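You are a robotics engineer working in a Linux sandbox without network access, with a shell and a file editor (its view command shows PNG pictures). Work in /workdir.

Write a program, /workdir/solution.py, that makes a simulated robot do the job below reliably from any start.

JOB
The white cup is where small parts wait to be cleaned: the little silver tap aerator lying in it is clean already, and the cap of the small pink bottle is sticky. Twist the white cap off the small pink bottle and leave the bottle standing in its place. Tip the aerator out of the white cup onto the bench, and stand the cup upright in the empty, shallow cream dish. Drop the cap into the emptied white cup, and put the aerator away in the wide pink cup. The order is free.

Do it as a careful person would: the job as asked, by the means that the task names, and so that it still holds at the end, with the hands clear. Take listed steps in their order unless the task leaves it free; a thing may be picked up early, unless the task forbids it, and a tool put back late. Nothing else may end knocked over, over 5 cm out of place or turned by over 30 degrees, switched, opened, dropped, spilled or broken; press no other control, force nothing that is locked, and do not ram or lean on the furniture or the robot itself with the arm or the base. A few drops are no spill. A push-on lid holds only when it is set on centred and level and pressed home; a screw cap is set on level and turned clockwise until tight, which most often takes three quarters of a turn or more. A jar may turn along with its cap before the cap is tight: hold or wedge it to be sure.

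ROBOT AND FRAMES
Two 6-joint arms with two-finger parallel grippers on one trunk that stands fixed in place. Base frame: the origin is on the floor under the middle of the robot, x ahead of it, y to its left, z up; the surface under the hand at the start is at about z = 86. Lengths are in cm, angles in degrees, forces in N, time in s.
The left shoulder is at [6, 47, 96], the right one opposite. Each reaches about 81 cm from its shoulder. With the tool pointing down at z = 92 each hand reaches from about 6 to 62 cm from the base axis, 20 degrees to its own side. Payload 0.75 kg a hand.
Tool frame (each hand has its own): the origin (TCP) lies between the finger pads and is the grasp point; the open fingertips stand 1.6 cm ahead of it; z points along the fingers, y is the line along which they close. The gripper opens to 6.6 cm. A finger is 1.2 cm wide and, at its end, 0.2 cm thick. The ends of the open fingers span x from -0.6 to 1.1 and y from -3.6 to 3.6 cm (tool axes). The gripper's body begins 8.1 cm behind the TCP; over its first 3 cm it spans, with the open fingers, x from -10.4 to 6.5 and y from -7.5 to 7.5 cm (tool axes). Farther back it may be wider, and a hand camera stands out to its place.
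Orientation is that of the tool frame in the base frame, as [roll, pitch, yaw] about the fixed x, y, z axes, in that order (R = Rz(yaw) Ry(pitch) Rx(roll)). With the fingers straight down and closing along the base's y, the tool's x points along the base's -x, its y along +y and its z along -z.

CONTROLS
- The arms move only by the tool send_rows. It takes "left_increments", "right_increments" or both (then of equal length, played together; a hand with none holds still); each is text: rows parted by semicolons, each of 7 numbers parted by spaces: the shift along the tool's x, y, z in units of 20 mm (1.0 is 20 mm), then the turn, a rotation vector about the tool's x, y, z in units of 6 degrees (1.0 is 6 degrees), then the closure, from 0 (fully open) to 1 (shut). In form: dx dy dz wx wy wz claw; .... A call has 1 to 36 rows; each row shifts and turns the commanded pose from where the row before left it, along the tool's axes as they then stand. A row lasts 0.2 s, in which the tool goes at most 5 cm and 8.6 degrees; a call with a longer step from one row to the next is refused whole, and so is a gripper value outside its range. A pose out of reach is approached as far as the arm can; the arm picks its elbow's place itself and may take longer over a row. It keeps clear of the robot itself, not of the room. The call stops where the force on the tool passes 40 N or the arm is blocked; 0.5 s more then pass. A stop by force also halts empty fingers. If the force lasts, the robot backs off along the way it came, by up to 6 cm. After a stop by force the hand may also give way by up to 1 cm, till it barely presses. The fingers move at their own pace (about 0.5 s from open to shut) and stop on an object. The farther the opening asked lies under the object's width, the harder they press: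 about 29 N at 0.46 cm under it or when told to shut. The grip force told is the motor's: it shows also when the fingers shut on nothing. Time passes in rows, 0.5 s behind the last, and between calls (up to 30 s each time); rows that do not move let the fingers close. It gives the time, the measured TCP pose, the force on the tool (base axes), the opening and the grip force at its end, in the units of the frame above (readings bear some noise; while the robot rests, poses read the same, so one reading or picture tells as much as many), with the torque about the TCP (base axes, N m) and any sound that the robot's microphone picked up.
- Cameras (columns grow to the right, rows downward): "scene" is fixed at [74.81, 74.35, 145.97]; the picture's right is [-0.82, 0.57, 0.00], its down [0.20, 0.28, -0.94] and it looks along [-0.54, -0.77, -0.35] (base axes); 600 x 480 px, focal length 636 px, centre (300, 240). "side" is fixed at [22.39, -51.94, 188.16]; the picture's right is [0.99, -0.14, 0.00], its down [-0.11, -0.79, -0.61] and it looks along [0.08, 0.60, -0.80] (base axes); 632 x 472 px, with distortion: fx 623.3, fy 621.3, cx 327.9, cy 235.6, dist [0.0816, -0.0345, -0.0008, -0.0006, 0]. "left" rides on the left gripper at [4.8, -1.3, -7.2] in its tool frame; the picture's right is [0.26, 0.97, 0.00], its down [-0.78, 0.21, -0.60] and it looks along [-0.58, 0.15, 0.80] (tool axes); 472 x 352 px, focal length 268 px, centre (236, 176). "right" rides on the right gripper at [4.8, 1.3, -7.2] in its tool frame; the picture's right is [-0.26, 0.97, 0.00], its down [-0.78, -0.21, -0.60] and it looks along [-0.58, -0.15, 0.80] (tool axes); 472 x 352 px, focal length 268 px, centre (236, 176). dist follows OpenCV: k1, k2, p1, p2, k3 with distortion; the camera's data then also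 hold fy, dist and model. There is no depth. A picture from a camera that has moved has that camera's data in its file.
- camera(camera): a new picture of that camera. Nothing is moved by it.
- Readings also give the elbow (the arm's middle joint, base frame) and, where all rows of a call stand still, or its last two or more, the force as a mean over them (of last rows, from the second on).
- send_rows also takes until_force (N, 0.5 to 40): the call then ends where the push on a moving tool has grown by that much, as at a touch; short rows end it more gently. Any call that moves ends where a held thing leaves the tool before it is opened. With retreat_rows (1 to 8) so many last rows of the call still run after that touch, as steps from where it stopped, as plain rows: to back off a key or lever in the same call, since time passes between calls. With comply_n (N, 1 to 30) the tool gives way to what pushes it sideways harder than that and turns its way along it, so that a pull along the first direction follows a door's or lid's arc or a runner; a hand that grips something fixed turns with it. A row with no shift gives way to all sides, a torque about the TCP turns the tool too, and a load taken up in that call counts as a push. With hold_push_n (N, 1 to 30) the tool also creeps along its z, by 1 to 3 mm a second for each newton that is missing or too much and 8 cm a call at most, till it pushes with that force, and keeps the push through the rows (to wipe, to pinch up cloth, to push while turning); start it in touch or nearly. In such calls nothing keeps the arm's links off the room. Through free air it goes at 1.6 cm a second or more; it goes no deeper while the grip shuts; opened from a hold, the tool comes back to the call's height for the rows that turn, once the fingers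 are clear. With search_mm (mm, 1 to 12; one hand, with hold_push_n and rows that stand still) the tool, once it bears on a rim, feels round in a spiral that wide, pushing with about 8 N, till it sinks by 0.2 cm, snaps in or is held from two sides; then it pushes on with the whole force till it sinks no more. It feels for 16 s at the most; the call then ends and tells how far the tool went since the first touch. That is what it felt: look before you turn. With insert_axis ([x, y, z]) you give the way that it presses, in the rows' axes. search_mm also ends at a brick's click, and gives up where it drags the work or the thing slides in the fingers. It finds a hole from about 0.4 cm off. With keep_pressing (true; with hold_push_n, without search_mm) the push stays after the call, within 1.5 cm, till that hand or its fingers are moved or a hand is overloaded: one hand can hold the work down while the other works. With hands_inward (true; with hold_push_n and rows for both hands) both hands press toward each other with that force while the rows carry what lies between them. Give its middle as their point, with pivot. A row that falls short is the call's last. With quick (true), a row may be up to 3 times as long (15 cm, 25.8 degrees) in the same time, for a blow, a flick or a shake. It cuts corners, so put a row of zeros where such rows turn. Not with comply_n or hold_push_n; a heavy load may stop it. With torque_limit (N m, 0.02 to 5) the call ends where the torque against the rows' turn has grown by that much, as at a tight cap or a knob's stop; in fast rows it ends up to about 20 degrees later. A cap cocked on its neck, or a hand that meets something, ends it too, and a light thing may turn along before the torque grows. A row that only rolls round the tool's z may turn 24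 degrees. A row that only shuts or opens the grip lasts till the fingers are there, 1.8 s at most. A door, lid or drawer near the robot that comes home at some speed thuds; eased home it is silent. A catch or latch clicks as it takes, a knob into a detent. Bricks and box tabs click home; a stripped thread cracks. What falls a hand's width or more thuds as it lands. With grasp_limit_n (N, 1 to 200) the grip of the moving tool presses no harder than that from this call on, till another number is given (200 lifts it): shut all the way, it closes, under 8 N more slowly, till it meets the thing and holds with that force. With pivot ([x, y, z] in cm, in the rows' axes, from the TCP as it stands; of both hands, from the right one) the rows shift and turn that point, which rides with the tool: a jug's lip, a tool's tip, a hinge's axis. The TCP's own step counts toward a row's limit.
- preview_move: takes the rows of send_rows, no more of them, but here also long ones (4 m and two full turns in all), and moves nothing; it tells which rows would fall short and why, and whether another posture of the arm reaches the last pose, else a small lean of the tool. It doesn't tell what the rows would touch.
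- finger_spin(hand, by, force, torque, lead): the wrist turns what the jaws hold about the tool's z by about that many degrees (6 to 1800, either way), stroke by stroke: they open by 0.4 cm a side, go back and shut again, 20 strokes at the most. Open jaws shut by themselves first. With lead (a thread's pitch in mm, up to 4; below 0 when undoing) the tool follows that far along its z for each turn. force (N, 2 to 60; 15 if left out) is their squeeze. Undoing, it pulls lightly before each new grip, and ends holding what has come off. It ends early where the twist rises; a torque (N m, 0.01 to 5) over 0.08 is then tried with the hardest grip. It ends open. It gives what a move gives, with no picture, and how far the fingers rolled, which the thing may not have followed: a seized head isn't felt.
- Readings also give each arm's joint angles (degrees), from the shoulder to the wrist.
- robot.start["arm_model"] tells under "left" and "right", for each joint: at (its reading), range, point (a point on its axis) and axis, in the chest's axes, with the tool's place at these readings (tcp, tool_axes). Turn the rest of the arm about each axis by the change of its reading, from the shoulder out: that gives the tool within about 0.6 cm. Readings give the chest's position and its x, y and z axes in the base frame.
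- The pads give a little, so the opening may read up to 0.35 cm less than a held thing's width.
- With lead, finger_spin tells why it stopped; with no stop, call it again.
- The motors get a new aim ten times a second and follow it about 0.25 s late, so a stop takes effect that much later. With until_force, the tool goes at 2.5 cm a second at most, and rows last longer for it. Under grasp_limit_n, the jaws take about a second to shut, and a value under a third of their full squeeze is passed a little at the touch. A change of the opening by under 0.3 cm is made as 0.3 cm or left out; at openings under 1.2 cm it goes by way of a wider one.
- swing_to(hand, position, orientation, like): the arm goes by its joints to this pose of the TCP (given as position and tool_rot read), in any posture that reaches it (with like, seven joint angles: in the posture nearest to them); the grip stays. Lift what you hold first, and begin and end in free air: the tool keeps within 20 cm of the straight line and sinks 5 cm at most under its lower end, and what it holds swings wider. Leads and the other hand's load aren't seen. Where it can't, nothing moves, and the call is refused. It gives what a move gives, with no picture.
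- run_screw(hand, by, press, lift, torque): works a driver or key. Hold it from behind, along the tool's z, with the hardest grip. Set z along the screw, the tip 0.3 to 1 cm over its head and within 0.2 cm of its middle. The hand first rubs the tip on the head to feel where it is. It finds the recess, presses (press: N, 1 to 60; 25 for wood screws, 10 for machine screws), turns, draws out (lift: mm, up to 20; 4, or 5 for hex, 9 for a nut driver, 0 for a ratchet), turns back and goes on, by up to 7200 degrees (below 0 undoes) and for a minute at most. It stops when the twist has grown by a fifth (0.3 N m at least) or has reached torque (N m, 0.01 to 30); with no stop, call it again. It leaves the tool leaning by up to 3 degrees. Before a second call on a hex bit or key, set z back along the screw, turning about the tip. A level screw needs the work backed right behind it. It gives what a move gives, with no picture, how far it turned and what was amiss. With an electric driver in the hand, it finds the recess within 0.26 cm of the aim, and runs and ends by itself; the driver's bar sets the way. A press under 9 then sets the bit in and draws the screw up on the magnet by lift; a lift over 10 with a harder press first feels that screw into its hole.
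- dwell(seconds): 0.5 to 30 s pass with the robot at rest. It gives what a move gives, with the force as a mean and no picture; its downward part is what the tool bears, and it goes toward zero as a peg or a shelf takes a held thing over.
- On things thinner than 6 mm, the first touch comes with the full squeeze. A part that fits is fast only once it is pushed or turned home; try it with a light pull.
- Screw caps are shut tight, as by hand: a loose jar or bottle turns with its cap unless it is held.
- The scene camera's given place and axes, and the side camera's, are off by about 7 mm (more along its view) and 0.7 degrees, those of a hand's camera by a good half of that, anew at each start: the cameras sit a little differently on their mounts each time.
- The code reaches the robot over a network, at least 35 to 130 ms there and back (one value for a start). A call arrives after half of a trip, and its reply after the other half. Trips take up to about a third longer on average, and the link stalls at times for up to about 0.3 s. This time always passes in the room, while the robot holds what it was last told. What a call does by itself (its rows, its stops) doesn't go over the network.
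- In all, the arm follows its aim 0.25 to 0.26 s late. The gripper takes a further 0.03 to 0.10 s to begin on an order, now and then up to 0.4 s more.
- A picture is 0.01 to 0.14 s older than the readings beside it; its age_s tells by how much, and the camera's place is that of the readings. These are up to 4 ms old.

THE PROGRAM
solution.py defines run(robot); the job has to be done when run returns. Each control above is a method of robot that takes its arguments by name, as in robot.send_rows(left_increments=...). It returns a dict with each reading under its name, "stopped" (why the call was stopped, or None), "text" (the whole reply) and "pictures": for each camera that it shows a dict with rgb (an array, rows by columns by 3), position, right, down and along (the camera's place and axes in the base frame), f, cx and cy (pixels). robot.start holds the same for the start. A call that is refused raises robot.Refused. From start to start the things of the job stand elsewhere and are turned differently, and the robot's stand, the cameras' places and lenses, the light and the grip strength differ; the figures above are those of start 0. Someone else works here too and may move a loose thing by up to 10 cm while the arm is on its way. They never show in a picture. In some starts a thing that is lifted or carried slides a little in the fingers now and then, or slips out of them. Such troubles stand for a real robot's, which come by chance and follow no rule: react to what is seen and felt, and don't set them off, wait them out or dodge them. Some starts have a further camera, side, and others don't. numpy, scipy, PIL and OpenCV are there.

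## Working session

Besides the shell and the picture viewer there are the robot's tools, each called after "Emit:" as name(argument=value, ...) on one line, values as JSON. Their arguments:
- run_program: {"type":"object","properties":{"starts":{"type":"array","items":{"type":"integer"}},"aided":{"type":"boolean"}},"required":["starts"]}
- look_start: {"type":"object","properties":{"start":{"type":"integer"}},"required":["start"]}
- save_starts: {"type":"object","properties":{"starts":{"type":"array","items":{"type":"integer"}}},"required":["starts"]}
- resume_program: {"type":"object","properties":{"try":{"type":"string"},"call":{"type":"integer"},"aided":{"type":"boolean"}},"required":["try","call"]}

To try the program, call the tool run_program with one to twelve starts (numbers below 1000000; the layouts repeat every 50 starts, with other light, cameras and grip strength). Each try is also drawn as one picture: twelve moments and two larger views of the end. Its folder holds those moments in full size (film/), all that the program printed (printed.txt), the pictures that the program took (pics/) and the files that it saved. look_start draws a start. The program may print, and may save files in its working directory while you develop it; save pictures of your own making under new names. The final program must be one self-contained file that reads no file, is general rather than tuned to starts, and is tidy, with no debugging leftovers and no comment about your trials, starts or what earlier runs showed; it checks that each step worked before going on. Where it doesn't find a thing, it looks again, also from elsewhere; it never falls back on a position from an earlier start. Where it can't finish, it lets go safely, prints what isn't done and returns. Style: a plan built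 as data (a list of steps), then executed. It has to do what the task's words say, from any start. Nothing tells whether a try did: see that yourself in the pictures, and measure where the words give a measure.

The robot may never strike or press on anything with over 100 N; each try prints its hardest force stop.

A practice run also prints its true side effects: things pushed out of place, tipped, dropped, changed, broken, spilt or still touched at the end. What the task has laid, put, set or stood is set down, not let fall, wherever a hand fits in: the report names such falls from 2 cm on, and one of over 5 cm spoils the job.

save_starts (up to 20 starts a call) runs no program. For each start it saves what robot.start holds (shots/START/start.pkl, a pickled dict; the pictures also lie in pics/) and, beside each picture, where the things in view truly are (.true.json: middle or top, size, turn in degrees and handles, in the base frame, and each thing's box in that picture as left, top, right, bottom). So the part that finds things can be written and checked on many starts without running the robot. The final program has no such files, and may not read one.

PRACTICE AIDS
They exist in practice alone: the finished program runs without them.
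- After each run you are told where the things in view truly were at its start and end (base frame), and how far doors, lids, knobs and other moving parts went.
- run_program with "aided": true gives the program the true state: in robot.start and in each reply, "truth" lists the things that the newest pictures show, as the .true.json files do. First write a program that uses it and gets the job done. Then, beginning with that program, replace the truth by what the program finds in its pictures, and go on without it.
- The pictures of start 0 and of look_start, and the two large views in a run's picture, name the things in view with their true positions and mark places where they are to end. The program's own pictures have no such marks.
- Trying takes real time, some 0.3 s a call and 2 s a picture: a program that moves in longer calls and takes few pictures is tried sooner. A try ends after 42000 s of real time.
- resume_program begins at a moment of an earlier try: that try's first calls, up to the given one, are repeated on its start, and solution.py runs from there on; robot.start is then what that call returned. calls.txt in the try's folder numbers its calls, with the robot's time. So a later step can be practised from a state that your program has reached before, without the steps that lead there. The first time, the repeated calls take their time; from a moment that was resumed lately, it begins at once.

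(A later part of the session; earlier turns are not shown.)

```bash
cd /workdir/dev; cat src/f_bench.py src/g_eyes.py src/h_scout.py
```

```text
# ----------------------------------------------------------------------------- room on the bench

CELL = 0.6
ORIGIN = np.array([AREA[0][0], AREA[1][0], BENCH])
Move = namedtuple("Move", "score poses path room")


def clutter_heights(views, edge, things):
    """How high the other things on the bench stand: space is filled where no view sees bench."""
    def filled(points):
        total, count = np.sum([look_up(view, "foreign", points) for view in views], 0)
        return total > 0.8 * count

    xs, ys = (np.arange(low, high, CELL) for low, high in AREA)
    plane = lattice(xs, ys, [BENCH]).reshape(len(xs), len(ys), 3)
    foot = filled(plane + 0.5 * UP) & (plane[..., 0] > edge + 1)
    for kind, pose in things.items():
        foot &= np.min([kind.distance((plane + z * UP - pose.p) @ pose.R) for z in (0.3, kind.height)], 0) > 1.5
    foot &= ~DISH.covers(things[DISH], plane)
    foot = ndimage.binary_opening(foot, np.ones((2, 2)))
    columns = ndimage.binary_dilation(foot)
    heights = np.arange(1, 45) * CELL
    solid = np.zeros(foot.shape + heights.shape, bool)
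    solid[columns] = filled(plane[columns][:, None] + heights[:, None] * UP)
    solid[foot, :2] = True
    for k in range(2, len(heights)):
        solid[..., k] &= ndimage.binary_dilation(solid[..., k - 2:k].any(-1), np.ones((3, 3)))
    return (solid * heights).max(-1)


class Bench:
    """Where things are, and which moves of the arms keep clear of them and of each other."""

    def __init__(self, arms, heights, edge, things):
        self.arms, self.edge, self.things = arms, edge, things
        empty = np.arange(70) * CELL > heights[..., None] - 0.01
        self.field = (ndimage.distance_transform_edt(empty) - 0.5).astype(np.float32) * CELL
        cells = np.argwhere(heights > 0)
        corners = lattice([-0.5, 0.5], [-0.5, 0.5], [0, 1]) * CELL
        self.columns = np.array([corners * [1, 1, heights[i, j] / CELL] + [i * CELL, j * CELL, 0]
                                 for i, j in cells]).reshape(-1, 8, 3) + ORIGIN

    def bare(self, view, sought):
        """A copy of a view in which everything known but the sought thing is out of sight."""
        view = copy.copy(view)
        free = view.free.copy()
        blot_out(free, view, self.columns)
        for kind, pose in self.things.items():
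            if kind is not sought:
                blot_out(free, view, carried(pose, kind.bodies()))
        view.free, view.edges = cv2.erode(free, np.ones((3, 3))), {}
        return view

    def to_clutter(self, points):
        cells = (points - ORIGIN) / CELL
        return ndimage.map_coordinates(self.field, np.moveaxis(cells, -1, 0), order=1, mode="nearest")

    def to_thing(self, kind, points):
        pose = self.things[kind]
        return kind.distance((points - pose.p) @ pose.R)

    def free_around(self, spots, skip=()):
        """How far the bench is bare around spots on it."""
        low = spots * [1, 1, 0] + (BENCH + 0.6) * UP
        free = np.min([self.to_clutter(low), low[..., 0] - self.edge]
                      + [self.to_thing(kind, low) for kind in self.things if kind not in skip], 0)
        inside = [norm((spots - self.things[cup].p)[..., :2]) < cup.radius
                  for cup in (WHITE_CUP, PINK_CUP) if cup in self.things and cup not in skip]
        return np.maximum(free, 0) * ~np.any([DISH.covers(self.things[DISH], spots)] + inside, 0)

    def room(self, arm, path, gap=None, near=(), partner=None):
        """An arm's clearance in each posture.  Fingers and load may come to the bench and to what is near."""
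        centres, radii = arm.body(path, arm.width if gap is None else gap)
        tips = np.arange(len(radii)) < len(radii) - len(HAND) - 20
        room = np.minimum(self.to_clutter(centres), centres[..., 2] - BENCH + 0.3 + 1.2 * tips)
        for kind in self.things:
            room = np.minimum(room, self.to_thing(kind, centres) + 9 * tips * (kind in near))
        return (np.minimum(room, self.to_partner(arm, centres, partner)) - radii).min(-1)

    def to_partner(self, arm, points, path=None):
        """How far points are from the other arm, as it stands or anywhere along a path of its."""
        other = self.other(arm)
        centres, radii = other.body(other.q if path is None else path, other.width)
        return np.min([cKDTree(centres[..., radii == radius, :].reshape(-1, 3))
                       .query(points, distance_upper_bound=12)[0] - radius for radius in np.unique(radii)], 0)

    def other(self, arm):
        return self.arms[arm is self.arms[0]]

    def rank(self, arm, options, least=0.6, plenty=2.5, **how):
        """The moves that an arm can make, best first.  An option is (poses, flipped, cost)."""
        moves = []
        for poses, flipped, cost in options:
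            path = arm.follow(poses, flipped)
            if path is not None:
                room = self.room(arm, path, **how)
                if room.min() >= least:
                    comfort = 0.06 * min(arm.ease(path).min(), 20) + 0.1 * min(arm.bend(path).min(), STRETCHED)
                    score = min(room.min(), plenty) + 0.3 * np.minimum(room, plenty).mean() + comfort - cost
                    moves.append(Move(score, poses, path, room.min()))
        return sorted(moves, key=lambda move: -move.score)

    def route(self, arm, goal, partner=None):
        """A joint path to a posture that keeps clear all the way, or None.  A held cup stays mouth up."""
        start, cup = arm.aim, arm.held is WHITE_CUP

        def leg(a, b, level):
            if level:
                return arm.follow(line([arm.forward(a), arm.forward(b)], 1.5, 4), arm.is_flipped(a))
            return np.linspace(a, b, 2 + int(np.abs(b - a).max() / 2.5))

        def above(q, height, pull):
            pose = arm.forward(q)
            rise = max(BENCH + height - pose.p[2], 0)
            back = unit((arm.shoulder - pose.p) * [1, 1, 0])
            up = arm.solve(Pose(pose.p + rise * (UP + pull * back), pose.R), arm.is_flipped(q))
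            return up if arm.ease(up) > 0 else None

        ends = self.room(arm, np.array([start, goal]), partner=partner)
        manners = [(True, []), (False, [])] if cup else [(False, []), (False, [arm.home])]
        best, shortfall = None, 0.5
        for (level, via), height, pull in itertools.product(manners, (0, 7, 10, 14, 19, 24, 30), (0, 0.6, -0.5)):
            stops = [start, above(start, height, pull), *via, above(goal, height, pull), goal]
            if (pull and not height) or any(stop is None for stop in stops):
                continue
            legs = [leg(a, b, level) for a, b in zip(stops, stops[1:])]
            if any(part is None for part in legs):
                continue
            path = np.concatenate(legs)
            poses = arm.forward(path)
            uprightness = (poses.R @ arm.grip.R)[:, 2, 2] if cup else np.ones(1)
            if np.abs(path[-1] - goal).max() > 1 or uprightness.min() < min(0.5, uprightness[0] - 0.1):
                continue
            along = np.concatenate([[0], np.cumsum(norm(np.diff(poses.p, axis=0)))])
            wanted = np.minimum(np.minimum(ends[0] + 0.2 * along, ends[1] + 0.2 * (along[-1] - along)) - 0.2,
                                1.6 if arm.held else 2.5)
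            stretch = min(STRETCHED, *arm.bend(path[[0, -1]])) - 2 - arm.bend(path).min()
            lack = max((wanted - self.room(arm, path, partner=partner)).max(), stretch / 60)
            if lack <= 0:
                return path
            if lack < shortfall:
                best, shortfall = path, lack
        return best

    def plan(self, arm, options, what, partner=None, **how):
        """The best move that an arm has a clear way to, and that way."""
        for move in self.rank(arm, options, partner=partner, **how)[:15]:
            way = self.route(arm, move.path[0], partner=partner)
            if way is not None:
                return move, way
        raise Trouble(f"the {arm.name} hand has no room to {what}")

    def park(self, *arms):
        """Send hands to where they began, in whichever order there is a way."""
        for arm in arms + arms:
            if np.abs(arm.aim - arm.home).max() > 1:
                way = self.route(arm, arm.home)
                if way is not None:
                    arm.travel(way)
        if any(np.abs(arm.aim - arm.home).max() > 1 for arm in arms):
            raise Trouble("a hand has no clear way back")


# ----------------------------------------------------------------------------- looking

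# Where each hand goes to photograph the bench: x, y to its own side, z, heading inward, dip, roll.
SURVEY = [(22, 27, 114, 5, 88, 0), (30, 9, 115, 65, 88, 0), (24, 36, 113, 85, 65, 0), (44, 36, 117, 85, 80, 0),
          (52, 20, 116, 30, 35, -150), (36, 20, 124, 40, 60, -165), (52, 35, 118, 10, 68, 110),
          (47, 12, 121, 40, 55, 165)]


def survey_postures(arm):
    side = np.sign(arm.shoulder[1])
    return [arm.solve(Pose(np.array([x, side * y, z]), facing(-side * heading, dip, -side * roll)), False)
            for x, y, z, heading, dip, roll in SURVEY]


class Eyes:
    """The cameras.  Setting them up surveys the bench and calibrates the arms."""

    def __init__(self, robot, arms):
        self.robot, self.arms = robot, arms
        self.fixed = {}                  # the poses of the fixed cameras that could be tied in
        self.colours = {}                # how each camera renders the bench
        self.lenses = {}                 # an earlier view of each camera
        shots = []
        for arm in arms:
            for k, q in enumerate(survey_postures(arm)):
                if k == 0:
                    arm.swing(q)
                else:
                    arm.run(np.linspace(arm.aim, q, 20), 20)
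                arm.rest()
                picture = self.picture(arm.name)
                shots.append((arm.name, picture, View(picture, None, arm), self.stances()))
            arm.mount = fit_mount(arm, [picture for name, picture, _, _ in shots if name == arm.name])
            arm.run(np.linspace(arm.aim, arm.home, 20), 20)
        arms[-1].rest()
        for name in sorted({"scene", "side"} & set(robot.start["pictures"])):
            picture = self.picture(name)
            shots.append((name, picture, View(picture, camera_pose(picture)), self.stances()))
        calibration = Calibration(arms)
        for _, _, view, _ in shots:
            view.given = view.pose
            view.pose = calibration.expected(view)
            calibration.add(view, list(calibration.views), 6)
        calibration.solve([20, 10, 5, 3, 2, 1, 1, 1])
        self.edge = np.percentile(calibration.spots[:, 0], 1)
        self.survey = []
        for (name, _, view, stances), support in zip(shots, calibration.support):
            if name not in self.colours:
                self.colours[name] = bench_colour([shot[2] for shot in shots if shot[0] == name])
            if view.arm or (support > 60 and self.colours[name] is not None):
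                self.survey.append(develop(view, self.colours[name], stances))
                self.lenses[name] = view
                if not view.arm:
                    self.fixed[name] = view.pose

    def picture(self, name):
        return self.robot.camera(camera=name)["pictures"][name]

    def stances(self):
        return [(arm, arm.q, arm.width) for arm in self.arms]

    def shoot(self, name):
        arm = next((arm for arm in self.arms if arm.name == name), None)
        view = View(self.picture(name), self.fixed.get(name), arm)
        if arm:
            view.pose = Calibration.expected(view)
        return develop(view, self.colours[name], self.stances())

HEADINGS = range(-180, 180, 10)
VANTAGES = [(50, 0), (62, 0), (75, 0), (88, 0), (100, 0), (108, 0),          # dip, roll
            (25, 160), (25, -160), (45, 160), (45, -160), (62, 165), (62, -165), (76, 165), (76, -165)]

# The score from which a thing is believed to be in a new place; less will do to confirm an old one.
SURE = {WHITE_CUP: 0.75, PINK_CUP: 0.75, BOTTLE: 0.72, DISH: 0.68, AERATOR: 0.72, CAP: 0.72}


class Scout:
    """Finds things, and keeps the bench's record of them up to date."""

    def __init__(self, robot, arms):
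        self.arms = arms
        self.eyes = Eyes(robot, arms)
        self.things = {}
        self.views = self.eyes.survey        # in which a thing was last found
        scores = {}
        for kind in (DISH, WHITE_CUP, PINK_CUP, BOTTLE):
            self.things[kind], scores[kind] = self.locate(kind, self.eyes.survey, AREA)
        heights = clutter_heights(self.eyes.survey, self.eyes.edge, self.things)
        self.bench = Bench(arms, heights, self.eyes.edge, self.things)
        self.before = [self.bench.bare(view, None) for view in self.eyes.survey]     # the bench's own specks
        for kind, score in scores.items():
            if score < SURE[kind]:
                self.find(kind)

    def idle(self):
        return [arm for arm in self.arms if arm.gap == OPEN]

    def floor(self, kind, spot):
        """The height that a thing rests at on a spot."""
        return BENCH + FLOOR * (kind is not DISH and DISH.covers(self.things[DISH], spot))

    def vacant(self, kind, spots):
        """Whether spots are not taken by something else."""
        free = np.ones(spots.shape[:-1], bool)
        for other, pose in self.things.items():
            if kind is not DISH and other not in (kind, DISH):
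                free &= norm((spots - other.middle(pose))[..., :2]) > other.radii[0]
        reach = np.min([norm(spots - arm.shoulder) for arm in self.arms], 0)
        return free & (spots[..., 0] > self.eyes.edge) & (reach < (66 if kind.small else 80))

    def locate(self, kind, views, area):
        """The pose within an area that the views bear out best, and its score."""
        if kind.small:
            views = [self.bench.bare(view, kind) for view in views]
        middle = np.append(np.mean(area, 1), BENCH)
        floor = self.floor(kind, middle) if kind is WHITE_CUP and kind in self.things else BENCH
        found = [(Pose(middle, np.eye(3)), 0)]
        for spot, turn, strength in candidates(views, kind, area, floor, lambda spots: self.vacant(kind, spots), 5):
            spot = np.append(spot[:2], self.floor(kind, spot))
            seeing = [view for view in views if look_up(view, "ridge", spot + kind.surface())[1].mean() > 0.2]
            pose, match = fit(seeing, kind, kind.stances(spot, turn), 0.75)
            if kind.small:
                strength -= max(speck_scores(self.before, kind, spot[None])[0][0] - 0.15, 0)
            found.append((pose, strength + match))
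        return max(found, key=lambda one: one[1])

    def watch(self, arm, point, radius, coming=None, besides=(), steepness=0):
        """Put a hand where its camera sees what is around a point.

        It keeps clear of the other arm's coming postures, the first of which is the one to see past."""
        sight = unit(arm.mount.R @ np.array([0, -0.4, 1]))
        targets = point + circle(radius, 0.5, 8)

        def options():
            for heading, (dip, roll), far in itertools.product(HEADINGS, VANTAGES, (18, 26, 34, 42, 50, 58)):
                pose = holding(point, facing(heading, dip, roll), arm.mount.p + far * sight)
                back = -pose.R @ sight
                fresh = all(back @ unit(eye - point) < 0.85 for eye in besides)
                if fresh and back[2] > steepness and far > 15 + 2 * radius and arm.ease(arm.solve(pose, False)) > 0:
                    rays = np.linspace(targets, point + far * back, 30)[1:]
                    clear = np.minimum(self.bench.to_clutter(rays),
                                       self.bench.to_partner(arm, rays, None if coming is None else coming[0]))
                    seen = (clear.min(0) > 0.5).mean()
                    if seen > 0.3:
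                        yield pick(pose, None), False, far / 20 + 2 * (1 - back[2]) - 4 * seen

        for move in self.bench.rank(arm, options(), least=3, plenty=5, partner=coming)[:15]:
            way = self.bench.route(arm, move.path[0])
            if way is not None:
                arm.travel(way)
                return True
        return False

    def shots(self, point):
        """New pictures from the cameras that have a point in view."""
        self.arms[0].rest()
        views = []
        for name, lens in self.eyes.lenses.items():
            pose = joined(lens.arm.pose, lens.arm.mount) if lens.arm else lens.pose
            there = joined(lens.pose, joined(reverse(pose), Pose(point, pose.R))).p
            if lens.project(there)[1] and unit(pose.p - point)[2] > 0.25:
                views.append(self.eyes.shoot(name))
        return views

    def looks(self, point, reach):
        """Ever more views with the area to search: from where the hands are, from elsewhere, and of the whole bench."""
        views = self.shots(point)
        yield views, around(point, reach)
        for arm in 2 * self.idle():
            if self.watch(arm, point, reach / 2, besides=[view.pose.p for view in views if view.arm]):
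                views = views + self.shots(point)
                yield views, around(point, reach)
        views = []
        for arm in self.idle():
            for q in survey_postures(arm):
                way = self.bench.route(arm, q) if self.bench.room(arm, q[None])[0] > 3 else None
                if way is not None:
                    arm.travel(way)
                    arm.rest()
                    views.append(self.eyes.shoot(arm.name))
            self.bench.park(arm)
        yield views + [self.eyes.shoot(name) for name in self.eyes.fixed], AREA

    def find(self, kind, reach=12):
        """Where a thing is now."""
        last = kind.middle(self.things[kind])
        for views, area in self.looks(last, reach):
            pose, score = self.locate(kind, views, area)
            if score > SURE[kind] * (0.65 if norm(kind.middle(pose) - last) < 0.7 else 1):
                self.things[kind], self.views = pose, views
                return pose
        raise Trouble(f"the {kind.name} is nowhere to be seen")

    def notices_change(self, target):
        """Glance toward a thing; note, and tell, if it or a large one is plainly somewhere else."""
        views, changed = self.shots(self.things[target].p), False
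        for kind, last in self.things.items():
            if kind is target or not kind.small:
                pose, score = self.locate(kind, views, around(last.p, 12))
                if score > SURE[kind] and norm(kind.middle(pose) - kind.middle(last)) > 1.5:
                    self.things[kind], changed = pose, True
        return changed

    def looks_into(self, cup):
        """Views of a cup's floor from above, each with the cup's pose in it."""
        pose = self.things[cup]
        idle = sorted(self.idle(), key=lambda arm: norm(arm.shoulder - pose.p))
        for steepness, arm in itertools.product((0.99, 0.975, 0.95), idle):
            self.bench.park(*(other for other in idle if other is not arm))
            if self.watch(arm, pose.p + cup.height * UP, 1, steepness=steepness):
                arm.rest()
                view = self.eyes.shoot(arm.name)
                seen, match = fit([view], cup, [pose], 0.6)
                if match > 0.25:
                    yield view, seen

    def sees_inside(self, cup, kind):
        """Whether a small thing's outline shows on a cup's floor, at the first look or the second."""
        return any(fit([view], kind, kind.stances(pose.p + FLOOR * UP, 0), cup.radii[0] - cup.wall - 1)[1] > 0.31
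                   for view, pose in itertools.islice(self.looks_into(cup), 2))
```

```bash
cd /workdir/dev; cat src/i_job.py
```

```text
# ----------------------------------------------------------------------------- the work

PAD = np.array([0.3, 0.0, 0.3])        # where the fingers take the cup, in the tool frame
TIP = np.array([0.4, 0.0, 1.6])        # the middle between the fingertips
LEANS = (0, 15, -15, 30, -30, 42)      # of a hand that works from above, about the line it closes along
PITCH = 0.3                            # by which a cap rises in a turn
TRIES, ROUNDS = 4, 3                   # at one step, and through the whole plan
SLACK = 0.55                           # by which the fingers open inside a cup

# Where a small round thing may roll to when it leaves a cup's lip along x.
RUN_OUT = np.concatenate([np.linspace(0.25, 1, 4)[:, None] * far * spin(2, side * angle)[:, 0]
                          for angle, far in ((8, 14), (28, 13), (52, 10), (90, 7)) for side in (1, -1)])


def from_above(heading, lean):
    return facing(heading, 90 - lean)


def backed_off(pose, back, up):
    """The pose drawn back along its heading and raised."""
    return Pose(pose.p + spin(2, bearing(pose.R[:, 2])) @ [-back, 0, up], pose.R)


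class Job:
    def __init__(self, robot):
        self.robot = Link(robot)
        self.left, self.right = self.arms = [Arm(self.robot, name) for name in ("left", "right")]
        self.emptied = False
        self.lost = []                     # what has slipped out of a hand and is yet to be looked for

    def survey(self):
        self.scout = Scout(self.robot, self.arms)
        self.bench, self.things = self.scout.bench, self.scout.things

    # --- what the steps have in common

    def prepare(self, arm, options, what, focus=None, radius=0, **how):
        """A hand's best move and the way there.  The other hand, if free, goes to watch or makes room."""
        helper = self.bench.other(arm)
        free = helper.gap == OPEN
        move, way = self.bench.plan(arm, options, what, partner=helper.home if free else None, **how)
        coming = np.concatenate([move.path[::2], move.path[-1:], way[::2]])
        if free and (focus is None or not self.scout.watch(helper, focus, radius, coming)):
            self.bench.park(helper)
        return move, way

    def set_out(self, arm, options, what, **how):
        """Take a hand to the start of its best move."""
        move, way = self.prepare(arm, options, what, **how)
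        arm.travel(way)
        return move

    def approach(self, arm, kind, options, what, **how):
        """Set out for a move at a thing, looking for changes on the way and on arrival.  Returns the move's poses."""
        for _ in range(TRIES):
            planned = self.things[kind]
            top = kind.middle(planned) + kind.height / 2 * UP
            move, way = self.prepare(arm, options(planned), what, top, 0.8 * kind.radius, **how)
            offset = arm.forward(way).p - top
            far = (norm(offset[:, :2]) > 13 + kind.radius) | (offset[:, 2] > 8)
            pause = max(np.flatnonzero(np.minimum.accumulate(far) & (arm.ease(way) > 0)), default=0)
            if pause:
                arm.travel(way[:pause + 1])
            if self.scout.notices_change(kind):
                continue
            arm.travel(way[pause:])
            arm.settle()
            found = self.scout.find(kind)
            shift = kind.middle(found) - kind.middle(planned)
            ready = np.abs(arm.aim - move.path[0]).max() < 1
            if ready and norm(shift) < 0.7 and abs(found.R[:, 2] @ planned.R[:, 2]) > 0.9:
                return Pose(move.poses.p + shift, move.poses.R)
        raise Trouble(f"the {kind.name} keeps moving")

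    def grasp(self, arm, kind, force):
        """Shut the fingers on a thing, and check by their opening that it is between them."""
        width = arm.set_gap(0, grasp_limit_n=force)
        if not kind.least_width < width < 2 * kind.radius + 0.15:
            raise Trouble(f"the {arm.name} hand missed the {kind.name}")

    def take(self, arm, kind, force):
        self.grasp(arm, kind, force)
        arm.held, arm.grip = kind, joined(reverse(arm.pose), self.things.pop(kind))

    def let_go(self, arm, gap):
        self.things[arm.held] = joined(arm.pose, arm.grip)
        arm.held = None
        arm.set_gap(gap)

    # --- the white cup

    def take_cup(self):
        arm = self.right

        def options(cup):
            for heading, (dip, height, cost) in itertools.product(HEADINGS, [(22, 4.3, 0), (28, 4.2, 0.7), (35, 4, 2)]):
                grip = holding(height * UP, facing(heading, dip), PAD)
                yield line([joined(cup, backed_off(grip, 5.5, 1.2)), joined(cup, grip)]), is_upright(cup), cost

        arm.trace(self.approach(arm, WHITE_CUP, options, "take the white cup", near=[WHITE_CUP]))
        arm.settle()
        self.take(arm, WHITE_CUP, 14)
        arm.straight(raised(arm.target, 2))

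    def tipping(self, dip, sense):
        """Poses, heading along x, that roll the held cup over with its lip low above the origin."""
        grip = self.right.grip
        rolls = np.linspace(0, 165, 56)
        R = facing(0, np.interp(rolls, [0, 60], [np.degrees(np.arcsin(-grip.R[2, 2])), dip]), sense * rolls)
        tilt = np.degrees(np.arccos(np.clip((R @ grip.R)[:, 2, 2], -1, 1)))
        rims = [circle(radius, height) for radius, height in zip(WHITE_CUP.radii, WHITE_CUP.heights)]
        cup = carried(grip, np.concatenate(rims)) @ inverse(R)
        balls = hand_balls(self.right.width)
        hand = (balls[:, :3] @ inverse(R))[..., 2] - balls[:, 3]
        height = np.maximum(0.4 - cup[..., 2].min(1), 0.45 - hand.min(1)) + 1.5 * ramp(tilt, 95, 70)
        sliding = np.argmin(np.abs(tilt - 108))
        lip = cup[sliding, cup[sliding, :, 2].argmin()]
        return Pose(height[:, None] * UP - lip * [1, 1, 0], R), sliding, height[sliding] + lip[2]

    def tip_out(self):
        arm = self.right
        if arm.held is not WHITE_CUP:
            self.take_cup()
        spots = lattice(np.arange(24, 56, 2.5), np.arange(-44, 20, 2.5), [BENCH])
        free = self.bench.free_around(spots)
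        inland = spots[:, 0] - self.bench.edge
        worth = np.minimum(free, 8) / 2 + np.minimum(inland, 14) / 4 - norm(spots - arm.pose.p) / 40
        best = [k for k in np.argsort(-worth) if free[k] > 3.5][:30]
        rolls = [self.tipping(dip, sense) for dip in (31, 36) for sense in (1, -1)]

        def options():
            for k, heading, (poses, sliding, drop) in itertools.product(best, HEADINGS[::2], rolls):
                poses = joined(Pose(spots[k], spin(2, heading)), poses)
                run_out = spots[k] + RUN_OUT @ spin(2, bearing((poses.R[sliding] @ arm.grip.R)[:, 2])).T
                brink = max(self.bench.edge + 5 - run_out[:, 0].min(), 0)
                yield poses, True, 3 * drop + brink - worth[k] - np.minimum(self.bench.free_around(run_out), 4).mean()

        move = self.set_out(arm, options(), "tip the white cup")
        slow = np.argmax((move.poses.R @ arm.grip.R)[:, 2, 2] < np.cos(np.radians(95)))
        arm.run(move.path[:slow], 4)
        arm.settle()
        arm.rest(1.5)
        arm.run(move.path[slow:], 1)
        arm.rest(1.5)
        cup = joined(arm.target, arm.grip)
        out = unit(cup.R[:, 2] * [1, 1, 0])
        self.things[AERATOR] = Pose((cup.p + 10 * out) * [1, 1, 0] + BENCH * UP, np.eye(3))
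        away = 3.5 * UP - 2 * out
        arm.straight(Pose(arm.target.p + away, arm.target.R), 1.5)
        arm.trace(Pose(move.poses.p[::-1] + away, move.poses.R[::-1]), 8)

    def is_tipped_out(self):
        if not self.emptied and AERATOR in self.things:
            self.scout.watch(self.left, self.things[AERATOR].p, 7)
            self.scout.find(AERATOR, 16)
            self.emptied = True
        return self.emptied

    def stand_cup(self):
        arm = self.right
        if arm.held is not WHITE_CUP:
            self.take_cup()

        def options(dish):
            for heading in HEADINGS:
                place = joined(Pose(dish.p + FLOOR * UP, spin(2, heading)), reverse(arm.grip))
                yield line([raised(place, 3.5), place]), True, 0

        arm.trace(self.approach(arm, DISH, options, "stand the white cup in the dish", near=[DISH]), 2.5)
        arm.settle()
        arm.straight(raised(arm.target, -0.35), 1)
        self.let_go(arm, OPEN)
        self.things[WHITE_CUP] = Pose(self.things[WHITE_CUP].p * [1, 1, 0] + (BENCH + FLOOR) * UP, np.eye(3))
        arm.straight(backed_off(arm.target, 5, 2))

    def stands_in_dish(self):
        if WHITE_CUP not in self.things:
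            return False
        cup = self.scout.find(WHITE_CUP)
        return DISH.covers(self.scout.find(DISH), cup.p + circle(WHITE_CUP.radii[0], 0)).all()

    # --- small things

    def pinches(self, kind, pose):
        """Ways to come down on a small thing, which lies on a face or on its side."""
        middle, axis = kind.middle(pose), pose.R[:, 2]
        flat = abs(axis[2]) > 0.7
        height = kind.height / 2 if flat else kind.radius
        for heading, lean in itertools.product(HEADINGS if flat else bearing(axis) + np.arange(4) * 90, LEANS):
            R = from_above(heading, lean)
            depth = (height - 0.4 - 0.5 * np.sin(np.radians(abs(lean)))) / -R[2, 2]
            grip = holding(middle, R, TIP - [0, 0, depth])
            yield line([moved(grip, [0, 0, -5]), grip]), False, abs(lean) / 20 + (not flat) * abs(R[:, 0] @ axis)

    def pick_up(self, arm, kind):
        gap = 2 * kind.radius + 1.8
        poses = self.approach(arm, kind, lambda pose: self.pinches(kind, pose), f"pick up the {kind.name}",
                              near=[kind], gap=gap)
        arm.set_gap(gap)
        arm.trace(pick(poses, slice(-1)))
        arm.settle()
        arm.trace(pick(poses, slice(-1, None)), 2)
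        self.take(arm, kind, 15)
        arm.straight(raised(arm.target, 3))

    def dips(self, arm, kind, cup, pose):
        """Ways to reach into a cup with a small thing, each as deep as the fingers fit."""
        finger = hand_balls((arm.width if arm.held else 2 * kind.radius) + SLACK)[:2 * len(FINGER), :3]
        points = np.concatenate([finger, carried(arm.grip, kind.surface()) if arm.held else [TIP + 0.3 * UP]])
        rim, depths = pose.p + cup.height * UP, np.arange(-3.5, cup.height, 0.2)
        for lean in LEANS:
            R = from_above(0, lean)
            inside = (points - TIP + depths[:, None, None] * UP) @ R.T + cup.height * UP
            depth = depths[np.argmax(cup.distance(inside).min(1) < 0.3) - 1]
            for heading in HEADINGS:
                R = from_above(heading, lean)
                yield (line([holding(rim, R, TIP - [0, 0, d]) for d in (-3.5, depth)]), False,
                       abs(lean) / 20 + depth * R[2, 2] / 2)

    def put_in(self, arm, cup):
        kind = arm.held
        poses = self.approach(arm, cup, lambda pose: self.dips(arm, kind, cup, pose), f"reach into the {cup.name}",
                              near=[cup])
        arm.trace(poses, 3)
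        arm.settle()
        width = arm.width
        self.let_go(arm, width + SLACK)
        arm.rest(1)
        arm.set_gap(width - 0.1)
        arm.trace(pick(poses, slice(None, None, -1)))
        arm.set_gap(OPEN)

    def lies_in(self, kind, cup):
        if any(arm.held is kind for arm in self.arms):
            return False
        self.things.setdefault(kind, self.scout.find(cup))
        if not self.scout.sees_inside(cup, kind):
            return False
        del self.things[kind]
        return True

    def set_down(self, arm):
        """Set what a hand holds on the bench, if it can be, where both hands reach it."""
        kind = arm.held
        load = joined(arm.target, arm.grip)
        middle = kind.middle(load)
        height = kind.height / 2 if abs(load.R[2, 2]) > 0.7 else kind.radius
        spots = lattice(np.arange(22, 46, 1.5), np.arange(-30, 30.1, 1.5), [BENCH])
        free = self.bench.free_around(spots) - kind.radius
        far = np.max([norm(spots - one.shoulder) for one in self.arms], 0)
        worth = np.minimum(free, 5) + 5 * np.minimum(free - 1, 0) - np.maximum(far - 54, 0) / 3

        def options():
            for k, heading in itertools.product(np.argsort(-worth)[:12], HEADINGS):
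                turn = spin(2, heading)
                place = Pose(spots[k] + (height + 0.05) * UP + turn @ (arm.target.p - middle), turn @ arm.target.R)
                yield line([raised(place, 4), place]), not kind.small, -worth[k]

        move = self.set_out(arm, options(), f"set down the {kind.name}")
        arm.run(move.path[:-1], 4)
        arm.settle()
        arm.run(move.path[-1:], 2)
        self.let_go(arm, min(arm.width + 1, OPEN))
        self.withdraw(arm)

    def bring(self, kind, cup):
        """Get a small thing into a cup, by way of the bench if the other hand does that better."""
        def best(arm, options, **how):
            return self.bench.rank(arm, options, partner=self.bench.other(arm).home, **how)[:1]

        def depth(arm):
            moves = best(arm, self.dips(arm, kind, cup, self.things[cup]), near=[cup])
            return max((-carried(move.poses, TIP[None])[-1, 0, 2] for move in moves), default=-np.inf)

        arm = next((arm for arm in self.arms if arm.held is kind), None)
        better = max(self.arms, key=lambda one: depth(one) + 0.7 * (one is arm))
        if arm is None:
            can = best(better, self.pinches(kind, self.scout.find(kind, 16)), near=[kind], gap=4.2)
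            arm = better if can else self.bench.other(better)
            self.pick_up(arm, kind)
        if arm is not better:
            self.set_down(arm)
            self.pick_up(better, kind)
        self.put_in(better, cup)

    # --- the bottle

    def hold_bottle(self):
        def options(bottle):
            for heading, (dip, cost) in itertools.product(range(-90, 41, 5), [(12, 0), (16, 1.5)]):
                grip = holding(bottle.p + 4.8 * UP, facing(heading, dip), [0.35, 0, 0.7])
                yield line([backed_off(grip, 3.5, 1.5), grip]), True, cost + abs(heading + 35) / 40

        self.left.trace(self.approach(self.left, BOTTLE, options, "hold the bottle", near=[BOTTLE], plenty=1.4))
        self.left.settle()
        self.grasp(self.left, BOTTLE, 28)
        self.left.straight(raised(self.left.target, -0.45), 2)
        self.left.relax()

    def strokes(self, bottle):
        """Ways to come down on the cap and turn it anticlockwise."""
        for sweep, lean, heading in itertools.product((90, 70, 50, 35), (0, 10, -10, 20, -20, 30, -30), HEADINGS):
            turned = np.arange(0, sweep + 1, 5)
            grip = bottle.p + (7.9 + PITCH * turned[:, None] / 360) * UP
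            turn = holding(grip, from_above(heading + turned, lean), TIP - [0, 0, 0.5])
            yield chained(line([raised(pick(turn, 0), 3.5), pick(turn, 0)]), turn), False, abs(lean) / 25 - sweep / 60

    def comes_loose(self):
        """Pull lightly on the cap; tells whether it follows without the bottle."""
        arm = self.right
        apart = arm.pose.p[2] - self.left.pose.p[2]
        arm.straight(raised(arm.target, 1.2), 2)
        arm.rest()
        return arm.pose.p[2] - self.left.pose.p[2] - apart > 0.55 and arm.width > CAP.radius

    def uncap(self):
        arm = self.right
        self.bench.park(arm)
        self.hold_bottle()
        expected = raised(self.things[BOTTLE], BOTTLE.height - CAP.height)
        move = self.set_out(arm, self.strokes(self.things[BOTTLE]), "turn the cap",
                            near=[BOTTLE], gap=3.2, least=0.5, plenty=0.8)
        arm.settle()
        cap, match = fit(self.scout.shots(expected.p), CAP, [expected], 0.75)
        if match < 0.15:
            raise Trouble("the cap is not where the bottle was taken")
        poses = Pose(move.poses.p + cap.p - expected.p, move.poses.R)
        lowest = poses.p[:, 2].argmin()
        down, stroke = pick(poses, slice(lowest + 1)), pick(poses, slice(lowest, None))
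        sweep = norm(rotvec(stroke.R[0].T @ stroke.R[-1]))
        arm.set_gap(3.4)
        arm.trace(down)
        for turned in np.arange(0, 1100, sweep):
            stroke = raised(stroke, PITCH * sweep / 360 * (0 < turned < 400))
            arm.trace(pick(stroke, slice(1)))
            arm.settle()
            self.grasp(arm, CAP, 28)
            arm.trace(stroke, 5)
            grip = joined(reverse(arm.pose), raised(cap, PITCH * min(turned + sweep, 400) / 360))
            if turned + sweep > 160 and self.comes_loose():
                break
            arm.straight(pick(stroke, -1), 2)
            arm.set_gap(3.2)
            arm.trace(pick(stroke, slice(None, None, -1)), 8)
        else:
            raise Trouble("the cap does not come off")
        arm.held, arm.grip = CAP, grip
        arm.straight(raised(arm.target, 3))
        self.left.straight(raised(self.left.target, 0.3), 2)
        self.left.set_gap(OPEN)
        self.withdraw(self.left)

    def is_uncapped(self):
        """Whether the bottle stands with its pink neck showing."""
        neck = self.scout.find(BOTTLE).p + np.concatenate([circle(0.5, z, 8) for z in (7.2, 7.6)])
        pink, seen = np.sum([look_up(view, "pink", neck) for view in self.scout.views], (0, 2))
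        return pink > 0.4 * seen

    # --- working through the plan

    def withdraw(self, arm):
        """Draw an empty hand back from where it has worked, and open it."""
        start = arm.target
        options = [(line([start, raised(moved(start, [0, 0, -back]), up)]), arm.is_flipped(arm.aim), -back / 10)
                   for back, up in ((5, 0), (5, 1.5), (3, 3), (2, 0), (0, 4))]
        for move in self.bench.rank(arm, options, least=-9)[:1]:
            arm.run(move.path, 4)
        arm.set_gap(OPEN)

    def recover(self):
        """Get the empty hands out of the way, and find what they have lost."""
        for arm in self.arms[::-1]:
            if arm.held and arm.set_gap(0) < arm.held.least_width:
                load = joined(arm.pose, arm.grip)
                below = arm.held.middle(load) * [1, 1, 0] + BENCH * UP
                self.things[arm.held] = arm.held.resting(below, np.eye(3) if is_upright(load) else load.R)
                self.lost.append(arm.held)
                arm.held = None
            if not arm.held and np.abs(arm.aim - arm.home).max() > 1:
                if arm.gap < OPEN:
                    arm.set_gap(min(arm.width + SLACK, OPEN))
                self.withdraw(arm)
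        self.bench.park(*(arm for arm in self.arms if not arm.held))
        while self.lost:
            self.scout.find(self.lost.pop(), 16)

    def manage(self, action, *arguments):
        """An action's result, or None after a trouble, from which the hands have then recovered."""
        try:
            return action(self, *arguments)
        except Trouble:
            for _ in range(TRIES):
                with contextlib.suppress(Trouble):
                    self.recover()
                    break
        return None

    def attempt(self, step):
        for _ in range(TRIES):
            self.manage(step.action, *step.things)
            if self.manage(step.check, *step.things):
                return True
        self.let_go_of_all()
        return False

    def let_go_of_all(self):
        for arm in TRIES * self.arms:
            if arm.held:
                self.manage(Job.set_down, arm)

    def work(self, plan):
        """Take the steps in turn, and again those that don't hold in the end.  Returns the ones left undone."""
        undone = list(plan)
        for _ in range(ROUNDS):
            for step in list(undone):
                if all(other.name not in step.needs for other in undone) and self.attempt(step):
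                    undone.remove(step)
            self.let_go_of_all()
            undone = [step for step in plan if step in undone or not self.manage(step.check, *step.things)]
            if not undone:
                break
        self.manage(Job.recover)
        return undone


Step = namedtuple("Step", "name task action check things needs")

PLAN = [
    Step("empty", "tip the aerator out of the white cup", Job.tip_out, Job.is_tipped_out, (), ()),
    Step("stand", "stand the white cup in the dish", Job.stand_cup, Job.stands_in_dish, (), ("empty",)),
    Step("store", "put the aerator in the pink cup", Job.bring, Job.lies_in, (AERATOR, PINK_CUP), ("empty",)),
    Step("uncap", "twist the cap off the bottle", Job.uncap, Job.is_uncapped, (), ()),
    Step("soak", "drop the cap into the white cup", Job.bring, Job.lies_in, (CAP, WHITE_CUP), ("empty", "uncap")),
]


def run(robot):
    job = Job(robot)
    try:
        job.survey()
        undone = job.work(PLAN)
    except Trouble as trouble:
        print(f"Stopped: {trouble}.")
        undone = PLAN
    for step in undone:
        print(f"Not done: {step.task}.")
```

```bash
cd /workdir/dev; cat t38.py; cat rp.py; cat t18.py | head -40; cat common.py; cat wrap.py; cat f1.py; cat build.sh show.sh ed.py; ls -la /tmp/peeks.pkl
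```

```text
# all steep looks into cups, with truth
from rp import *
from t18 import crop
import re,glob
data=[]
for d in sorted(glob.glob('/workdir/runs/01[1-4]_start*')):
    run=os.path.basename(d)
    if run in('014_start58','014_start59','014_start68') or not os.path.exists(d+'/out.txt'): continue
    ls=[(int(m.group(1)),m.group(2)) for m in re.finditer(r'\[(\d+)\]\s+look_into (\w+)',open(d+'/out.txt').read())]
    if not ls: continue
    job,view=surveyed(run)
    for n,w in ls:
        cup,kind=(PINK_CUP,AERATOR) if w in('pink','aerator') else (WHITE_CUP,CAP)
        if calls(run)[1][n-1][0]!='camera' if 0 else False: continue
        try: v=view(n)
        except Exception as e: continue
        c=np.array(job.true(cup,n)['centre']); t=job.true(kind,10**6 if 0 else n); full=norm(np.array(t['centre'][:2])-c[:2])<3 and t['centre'][2]<89
        pose,m=fit([v],cup,[Pose(c-cup.height/2*UP,np.eye(3))],1.2)
        v.arm=None; v.edges={}
        data.append((run,n,cup.name,full,t['tilt'],v,pose,m))
pickle.dump(data,open('/tmp/peeks.pkl','wb')); print(len(data),sum(not d[3] for d in data))
"""replay a logged run offline with the current sources"""
from off import *
from common import pics
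class Done(BaseException): pass
class Replay:
    class Refused(Exception): pass
    def __init__(s,run,upto=None):
        s.start,s.cs=calls(run); s.k=0; s.upto=upto or len(s.cs)
    def __getattr__(s,name):
        if name.startswith('_'): raise AttributeError(name)
        def call(**kw):
            if s.k>=s.upto or s.cs[s.k][0]!=name: raise Done(s.k)
            s.k+=1; r=s.cs[s.k-1][2]
            if 'refused' in r: raise s.Refused(r['refused'])
            return r
        return call
NAMES={WHITE_CUP:'rinsing cup',PINK_CUP:'mixing cup',BOTTLE:'mini rose water bottle',DISH:'trinket dish',CAP:'mini rose water bottle cap',AERATOR:'tap aerator'}
def surveyed(run):
    """job after the survey, plus a function giving the developed view of any camera call"""
    rp=Replay(run); job=Job(rp)
    import io,contextlib
    with contextlib.redirect_stdout(io.StringIO()): job.survey()
    job.after=rp.k
    def at(n):
        for nm,kw,r in rp.cs[:n]:
            if 'left_position' in r: job.robot.reading=r
    def view(n):
        at(n); rp.k=n-1; v=job.scout.eyes.shoot(rp.cs[n-1][1]['camera']); v.n=n; v.name=rp.cs[n-1][1]['camera']; return v
    def true(kind,n):
        ts=[t for r in [rp.start]+[c[2] for c in rp.cs[:n]] for t in r.get('truth',[]) if t['name']==NAMES[kind]]
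        return ts[-1] if ts else None
    groups=[]
    for n,c,p in pics(run):
        if n>job.after:
            if groups and groups[-1][-1]==n-1: groups[-1].append(n)
            else: groups.append([n])
    job.at=at; job.true=true; job.groups=groups
    return job,view
from rp import *
def crop(v,p,half=4.0,S=150):
    uv,ok=v.project(np.array(p,float)); r=half*v.focal/norm(p-v.pose.p)
    M=np.array([[S/2/r,0,S/2-(uv[0]-.5)*S/2/r],[0,S/2/r,S/2-(uv[1]-.5)*S/2/r]])
    im=cv2.warpAffine(v.rgb,M,(S,S),flags=cv2.INTER_CUBIC); fr=cv2.warpAffine(v.free,M,(S,S))
    im[(fr<128)&((np.indices(fr.shape).sum(0)%6)==0)]=(255,0,0)
    cv2.putText(im,'%s %d'%(v.name[:2],v.n),(2,12),0,.4,(255,255,0)); return im
if __name__=='__main__':
    ims=[]
    job,view=surveyed('010_start0'); V=[view(n) for n in (87,88,89)]
    ims+=[crop(v,np.array(job.true(AERATOR,89)['centre'])) for v in V]+[crop(v,np.array([50.15,-8.05,87.3])) for v in V]
    job,view=surveyed('010_start54'); print(job.groups)
    V=[view(n) for g in job.groups[1:4] for n in g]
    print([job.true(AERATOR,v.n)['centre'] for v in V])
    ims+=[crop(v,np.array(job.true(AERATOR,v.n)['centre'])) for v in V]+[crop(v,np.array([40.05,-1.7,87.18])) for v in V[:3]]
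    job,view=surveyed('010_start51')
    V=[view(n) for g in job.groups[4:] for n in g if n in (*range(89,92),*range(129,133),*range(155,159),*range(165,169))]
    ims+=[crop(v,np.array(job.true(AERATOR,v.n)['centre'])) for v in V]
    sheet(ims,6,'a.png')
import pickle, json, glob, os, numpy as np, cv2
def load(s):
    d=pickle.load(open(f'/workdir/shots/{s}/start.pkl','rb'))
    T={}
    for f in glob.glob(f'/workdir/shots/{s}/pics/*.true.json'):
        for t in json.load(open(f))['things']:
            T.setdefault(t['name'],t)
    return d,T
def sheet(ims,cols,name,scale=1):
    h=max(i.shape[0] for i in ims); w=max(i.shape[1] for i in ims)
    rows=(len(ims)+cols-1)//cols
    S=np.zeros((rows*h,cols*w,3),np.uint8)
    for k,i in enumerate(ims):
        S[k//cols*h:k//cols*h+i.shape[0],k%cols*w:k%cols*w+i.shape[1]]=i
    if scale!=1: S=cv2.resize(S,None,fx=scale,fy=scale,interpolation=cv2.INTER_AREA if scale<1 else cv2.INTER_CUBIC)
    cv2.imwrite('/workdir/view/'+name,S[...,::-1])
def log(run): return pickle.load(open(glob.glob(f'/workdir/runs/{run}*/log.pkl')[0],'rb'))
def proj(p,P):
    P=np.asarray(P,float)-p['position']
    z=P@p['along']; x=P@p['right']/z; y=P@p['down']/z
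    if 'dist' in p:
        k1,k2,p1,p2,k3=p['dist']; r=x*x+y*y; g=1+k1*r+k2*r*r+k3*r**3
        x,y=x*g+2*p1*x*y+p2*(r+2*x*x), y*g+p1*(r+2*y*y)+2*p2*x*y
    return np.stack([p['cx']+p['f']*x,p['cy']+p.get('fy',p['f'])*y],-1)
def ring(c,r,z,n=60):
    a=np.linspace(0,2*np.pi,n); return np.stack([c[0]+r*np.cos(a),c[1]+r*np.sin(a),np.full(n,z)],1)
def poly(im,uv,col=(0,255,0),s=1):
    uv=np.clip(uv,-5000,5000)
    cv2.polylines(im,[np.round((uv*s-0.5)*16).astype(np.int32)],False,col,1,cv2.LINE_AA,4)
def calls(run): return pickle.load(open(sorted(glob.glob(f'/workdir/runs/{run}/calls.pkl'))[-1],'rb'))
def pics(run):
    return [(i+1,kw['camera'],r['pictures'][kw['camera']]) for i,(n,kw,r) in enumerate(calls(run)[1]) if n=='camera']


# ---- development wrapper
import pickle as _pk, sys as _sys, time as _time, traceback as _tb, functools as _ft
np.set_printoptions(precision=2, suppress=True, linewidth=200, legacy='1.25')
_REPLAY = globals().get('_REPLAY')
_TRUE = {}
_NAMES = {'white cup': 'rinsing cup', 'pink cup': 'mixing cup', 'bottle': 'mini rose water bottle', 'dish': 'trinket dish',
          'cap': 'mini rose water bottle cap', 'aerator': 'tap aerator'}
def _true(kind): return _TRUE.get(_NAMES[kind.name])
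def _tell(kind):
    t = _true(kind)
    return t and '%s yaw %s tilt %s @%d' % (t['centre'], t['yaw'], t['tilt'], t['call'])
_LAYOUTS = {(50.9, -10.9): 0, (51.3, -16.4): 1, (53.5, -13.2): 2, (52.4, -15.3): 3, (60.9, -10.3): 4, (54.0, -11.0): 5, (60.3, -20.2): 6, (60.2, -16.0): 7, (53.1, -22.9): 8, (52.7, -20.6): 9, (62.4, -18.5): 10, (48.3, -14.9): 11, (56.9, -17.0): 12, (60.0, -18.5): 13, (56.2, -21.4): 14, (56.4, -20.4): 15, (45.3, -17.3): 16, (50.8, -16.3): 17, (57.6, -7.9): 18, (46.2, -10.0): 19}
_ALL = globals().get('_FAULTS', {}); _FAULTS = {}     # phase: test(load pose) -> drop what is held
_PHASE = ['']; _JOB = []
def _faulty(s, name, kw):
    test = _FAULTS.get(_PHASE[0])
    if name != 'send_rows' or not test: return
    for arm in _JOB[0].arms:
        key = arm.name + '_increments'
        if key in kw and arm.held:
            rows = kw[key].split(';'); pose = arm.read_pose
            for i, row in enumerate(rows):
                v = np.array(row.split(), float); pose = Pose(pose.p + pose.R @ v[:3] * 2, pose.R @ rot(v[3:6] * 6))
                if test(joined(pose, arm.grip)):
                    del _FAULTS[_PHASE[0]]; print('FAULT: dropping', arm.held.name, 'at', joined(pose, arm.grip).p)
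                    s._r.send_rows(**{key: ';'.join(rows[:i + 1])}); s._r.send_rows(**{key: '0 0 0 0 0 0 0'}); s._r.dwell(seconds=1)
                    r = dict(s._r.send_rows(**{key: '0 0 0 0 0 0 1'})); r['stopped'] = 'injected drop'; return r
class _Proxy:
    def __init__(s, robot):
        s._r = robot; s.start = dict(robot.start)
        _FAULTS.update(*[_ALL.get(_LAYOUTS.get(tuple(t['centre'][:2])), {}) for t in s.start.get('truth', []) if t['name'] == 'trinket dish'])
        if 'noside' in _FAULTS: s.start['pictures'] = {k: v for k, v in s.start['pictures'].items() if k != 'side'}
        s.Refused = robot.Refused; s.calls = []; s.old = []
        if _REPLAY:
            s.start, old = _pk.load(open('/workdir/runs/%s/calls.pkl' % _REPLAY[0], 'rb')); s.old = old[:_REPLAY[1]]
        for t in s.start.get('truth', []): _TRUE[t['name']] = dict(t, call=0)
    def __getattr__(s, name):
        f = getattr(s._r, name)
        def call(**kw):
            k = len(s.calls)
            if k < len(s.old):
                assert s.old[k][0] == name, ('replay diverged', k, s.old[k][0], name)
                r = s.old[k][2]
            else:
                try: r = _faulty(s, name, kw) or f(**kw)
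                except s.Refused as e: r = {'refused': str(e)}
            r = dict(r); r['truth'] = [t for t in r.get('truth', []) if t['name'] in _NAMES.values()]
            s.calls.append((name, kw, r))
            for t in r['truth']: _TRUE[t['name']] = dict(t, call=k + 1)
            if r.get('stopped') or r.get('sound') or 'refused' in r: print('!!', name, r.get('stopped'), r.get('sound'), r.get('refused'), '|', r.get('text', '')[:200].replace(chr(10), ' '))
            if 'refused' in r: raise s.Refused(r['refused'])
            return r
        return call
class _Tee:
    def __init__(s, proxy): s.f = open('out.txt', 'w'); s.p = proxy; s.new = True
    def write(s, t):
        if s.new and t.strip(): s.f.write('[%d] ' % len(s.p.calls))
        s.f.write(t); s.f.flush(); s.new = t.endswith('\n')
    def flush(s): pass
def _trace(cls, name, after=None, before=None):
    f = getattr(cls, name, None)
    if f is None: return
    @_ft.wraps(f)
    def g(*a, **k):
        if before: print(before(*a, **k))
        r = f(*a, **k)
        if after:
            t = after(r, *a, **k)
            if t: print(t)
        return r
    setattr(cls, name, g)
def _phase(name, more=''):
    _PHASE[0] = name
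    return '== %s %s' % (name, more)
def _err(kind, pose):
    t = _true(kind)
    return t and '%s tilt %s @%d' % (kind.middle(pose) - t['centre'], t['tilt'], t['call'])
for _n in ('take_cup', 'tip_out', 'stand_cup', 'set_down', 'uncap', 'hold_bottle', 'recover'):
    _trace(Job, _n, before=lambda *a, _n=_n, **k: _phase(_n))
_trace(Job, 'pick_up', before=lambda j, arm, kind: _phase('pick_up', arm.name + ' ' + kind.name))
_trace(Job, 'put_in', before=lambda j, arm, cup: _phase('put_in ' + cup.name, arm.name))
_trace(Job, 'survey', before=lambda j: _JOB.append(j) or 'faults %s' % list(_FAULTS))
_trace(Job, 'tipping', before=lambda *a: _phase('tipping'))
_trace(Scout, 'notices_change', lambda r, s, k: '  glance %s %s' % (k.name, r))
_trace(Job, 'grasp', lambda r, j, arm, kind, force: ' grasp %s %s miss %s' % (arm.width, arm.reading[arm.name + '_grasp_force'], arm.pose.p - arm.target.p))
_trace(Job, 'let_go', before=lambda j, arm, gap: ' let go %s at %s w %s' % (arm.held.name, arm.held.middle(joined(arm.pose, arm.grip)), arm.width))
_trace(Bench, 'plan', lambda r, b, arm, o, what, **k: ' plan %s: %s room %.1f q %s at %s' % (arm.name, what, r[0].room, r[0].path[-1].round(), r[0].poses.p[-1].round(1)))
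_trace(Scout, 'locate', lambda r, s, kind, views, *a, **k: '  locate %s %d views %s %s err %s' % (kind.name, len(views), r[0].p, np.round(r[1:], 2), _err(kind, r[0])))
for _n in ('is_tipped_out', 'stands_in_dish', 'lies_in', 'is_uncapped'):
    _trace(Job, _n, lambda r, *a, _n=_n: '-- %s %s %s' % (_n, [k.name for k in a[1:2]], r))
_trace(Job, 'comes_loose', lambda r, j: '  loose %s %s cap %s bottle %s' % (r, j.right.width, _tell(CAP), _tell(BOTTLE)))
_fit = fit
def fit(views, kind, poses, reach):
    r = _fit(views, kind, poses, reach)
    if kind.small and reach > 1: print('  look_into %s %.2f' % (kind.name, r[1]))
    return r
PLAN[:] = [s._replace(action=getattr(Job, s.action.__name__), check=getattr(Job, s.check.__name__)) for s in PLAN]
_init = Trouble.__init__
def _shout(s, *a): _init(s, *a); print('TROUBLE', *a)
Trouble.__init__ = _shout
_inner = run
def run(robot):
    p = _Proxy(robot); old = _sys.stdout; _sys.stdout = _Tee(p); t0 = _time.time()
    try:
        _inner(p)
    except Exception:
        print(_tb.format_exc())
    finally:
        print('END', *['%s %s;' % (k.name, _tell(k)) for k in (WHITE_CUP, CAP, AERATOR)])
        print('real', round(_time.time()-t0), 'cpu', round(_time.process_time()))
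        _sys.stdout = old
        _pk.dump((p.start, p.calls), open('calls.pkl', 'wb'))
        old.write(''.join(l[:120] for l in open('out.txt').readlines()[-1:]))


_FAULTS = {
    0: {'noside': 1},
    3: {'noside': 1, 'put_in white cup': lambda load: load.p[0] > 45},
    8: {'tipping': lambda load: load.p[2] > 93 and load.R[2, 2] < 0.1},
    9: {'stand_cup': lambda load: load.R[2, 2] > 0.5},
    11: {'put_in pink cup': lambda load: load.p[2] > 93},
    18: {'noside': 1, 'tipping': lambda load: load.R[2, 2] < 0.45},
}
#!/bin/bash
# build.sh [experiment.py]: dev build with logging wrapper; build.sh final: the clean program
cd /workdir/dev
cat src/*.py > sol.py
if [ "$1" = final ]; then cp sol.py ../solution.py; else cat sol.py $@ wrap.py > ../solution.py; fi
python3 -m py_compile ../solution.py && rm -rf ../__pycache__
#!/bin/bash
# show.sh RUN: the gist of each start's log
for d in /workdir/runs/$1_start*; do echo "## $(basename $d)"; grep -E 'TROUBLE|!!|Not done|Stopped|Traceback|Error|^\[[0-9]*\] -- .*(False|None)|END|real' $d/out.txt | cut -c1-${2:-220}; done
def sub(path, old, new):
    path='/workdir/dev/src/'+path
    s=open(path).read(); assert s.count(old)==1,(path,old,s.count(old)); open(path,'w').write(s.replace(old,new))
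def between(path, a, b, new):
    path='/workdir/dev/src/'+path
    s=open(path).read(); assert s.count(a)==1,(a,s.count(a)); i=s.index(a); j=s.index(b,i) if b else len(s); open(path,'w').write(s[:i]+new+s[j:])
-rw-r--r-- 1 agent agent 134667473 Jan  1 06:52 /tmp/peeks.pkl
```

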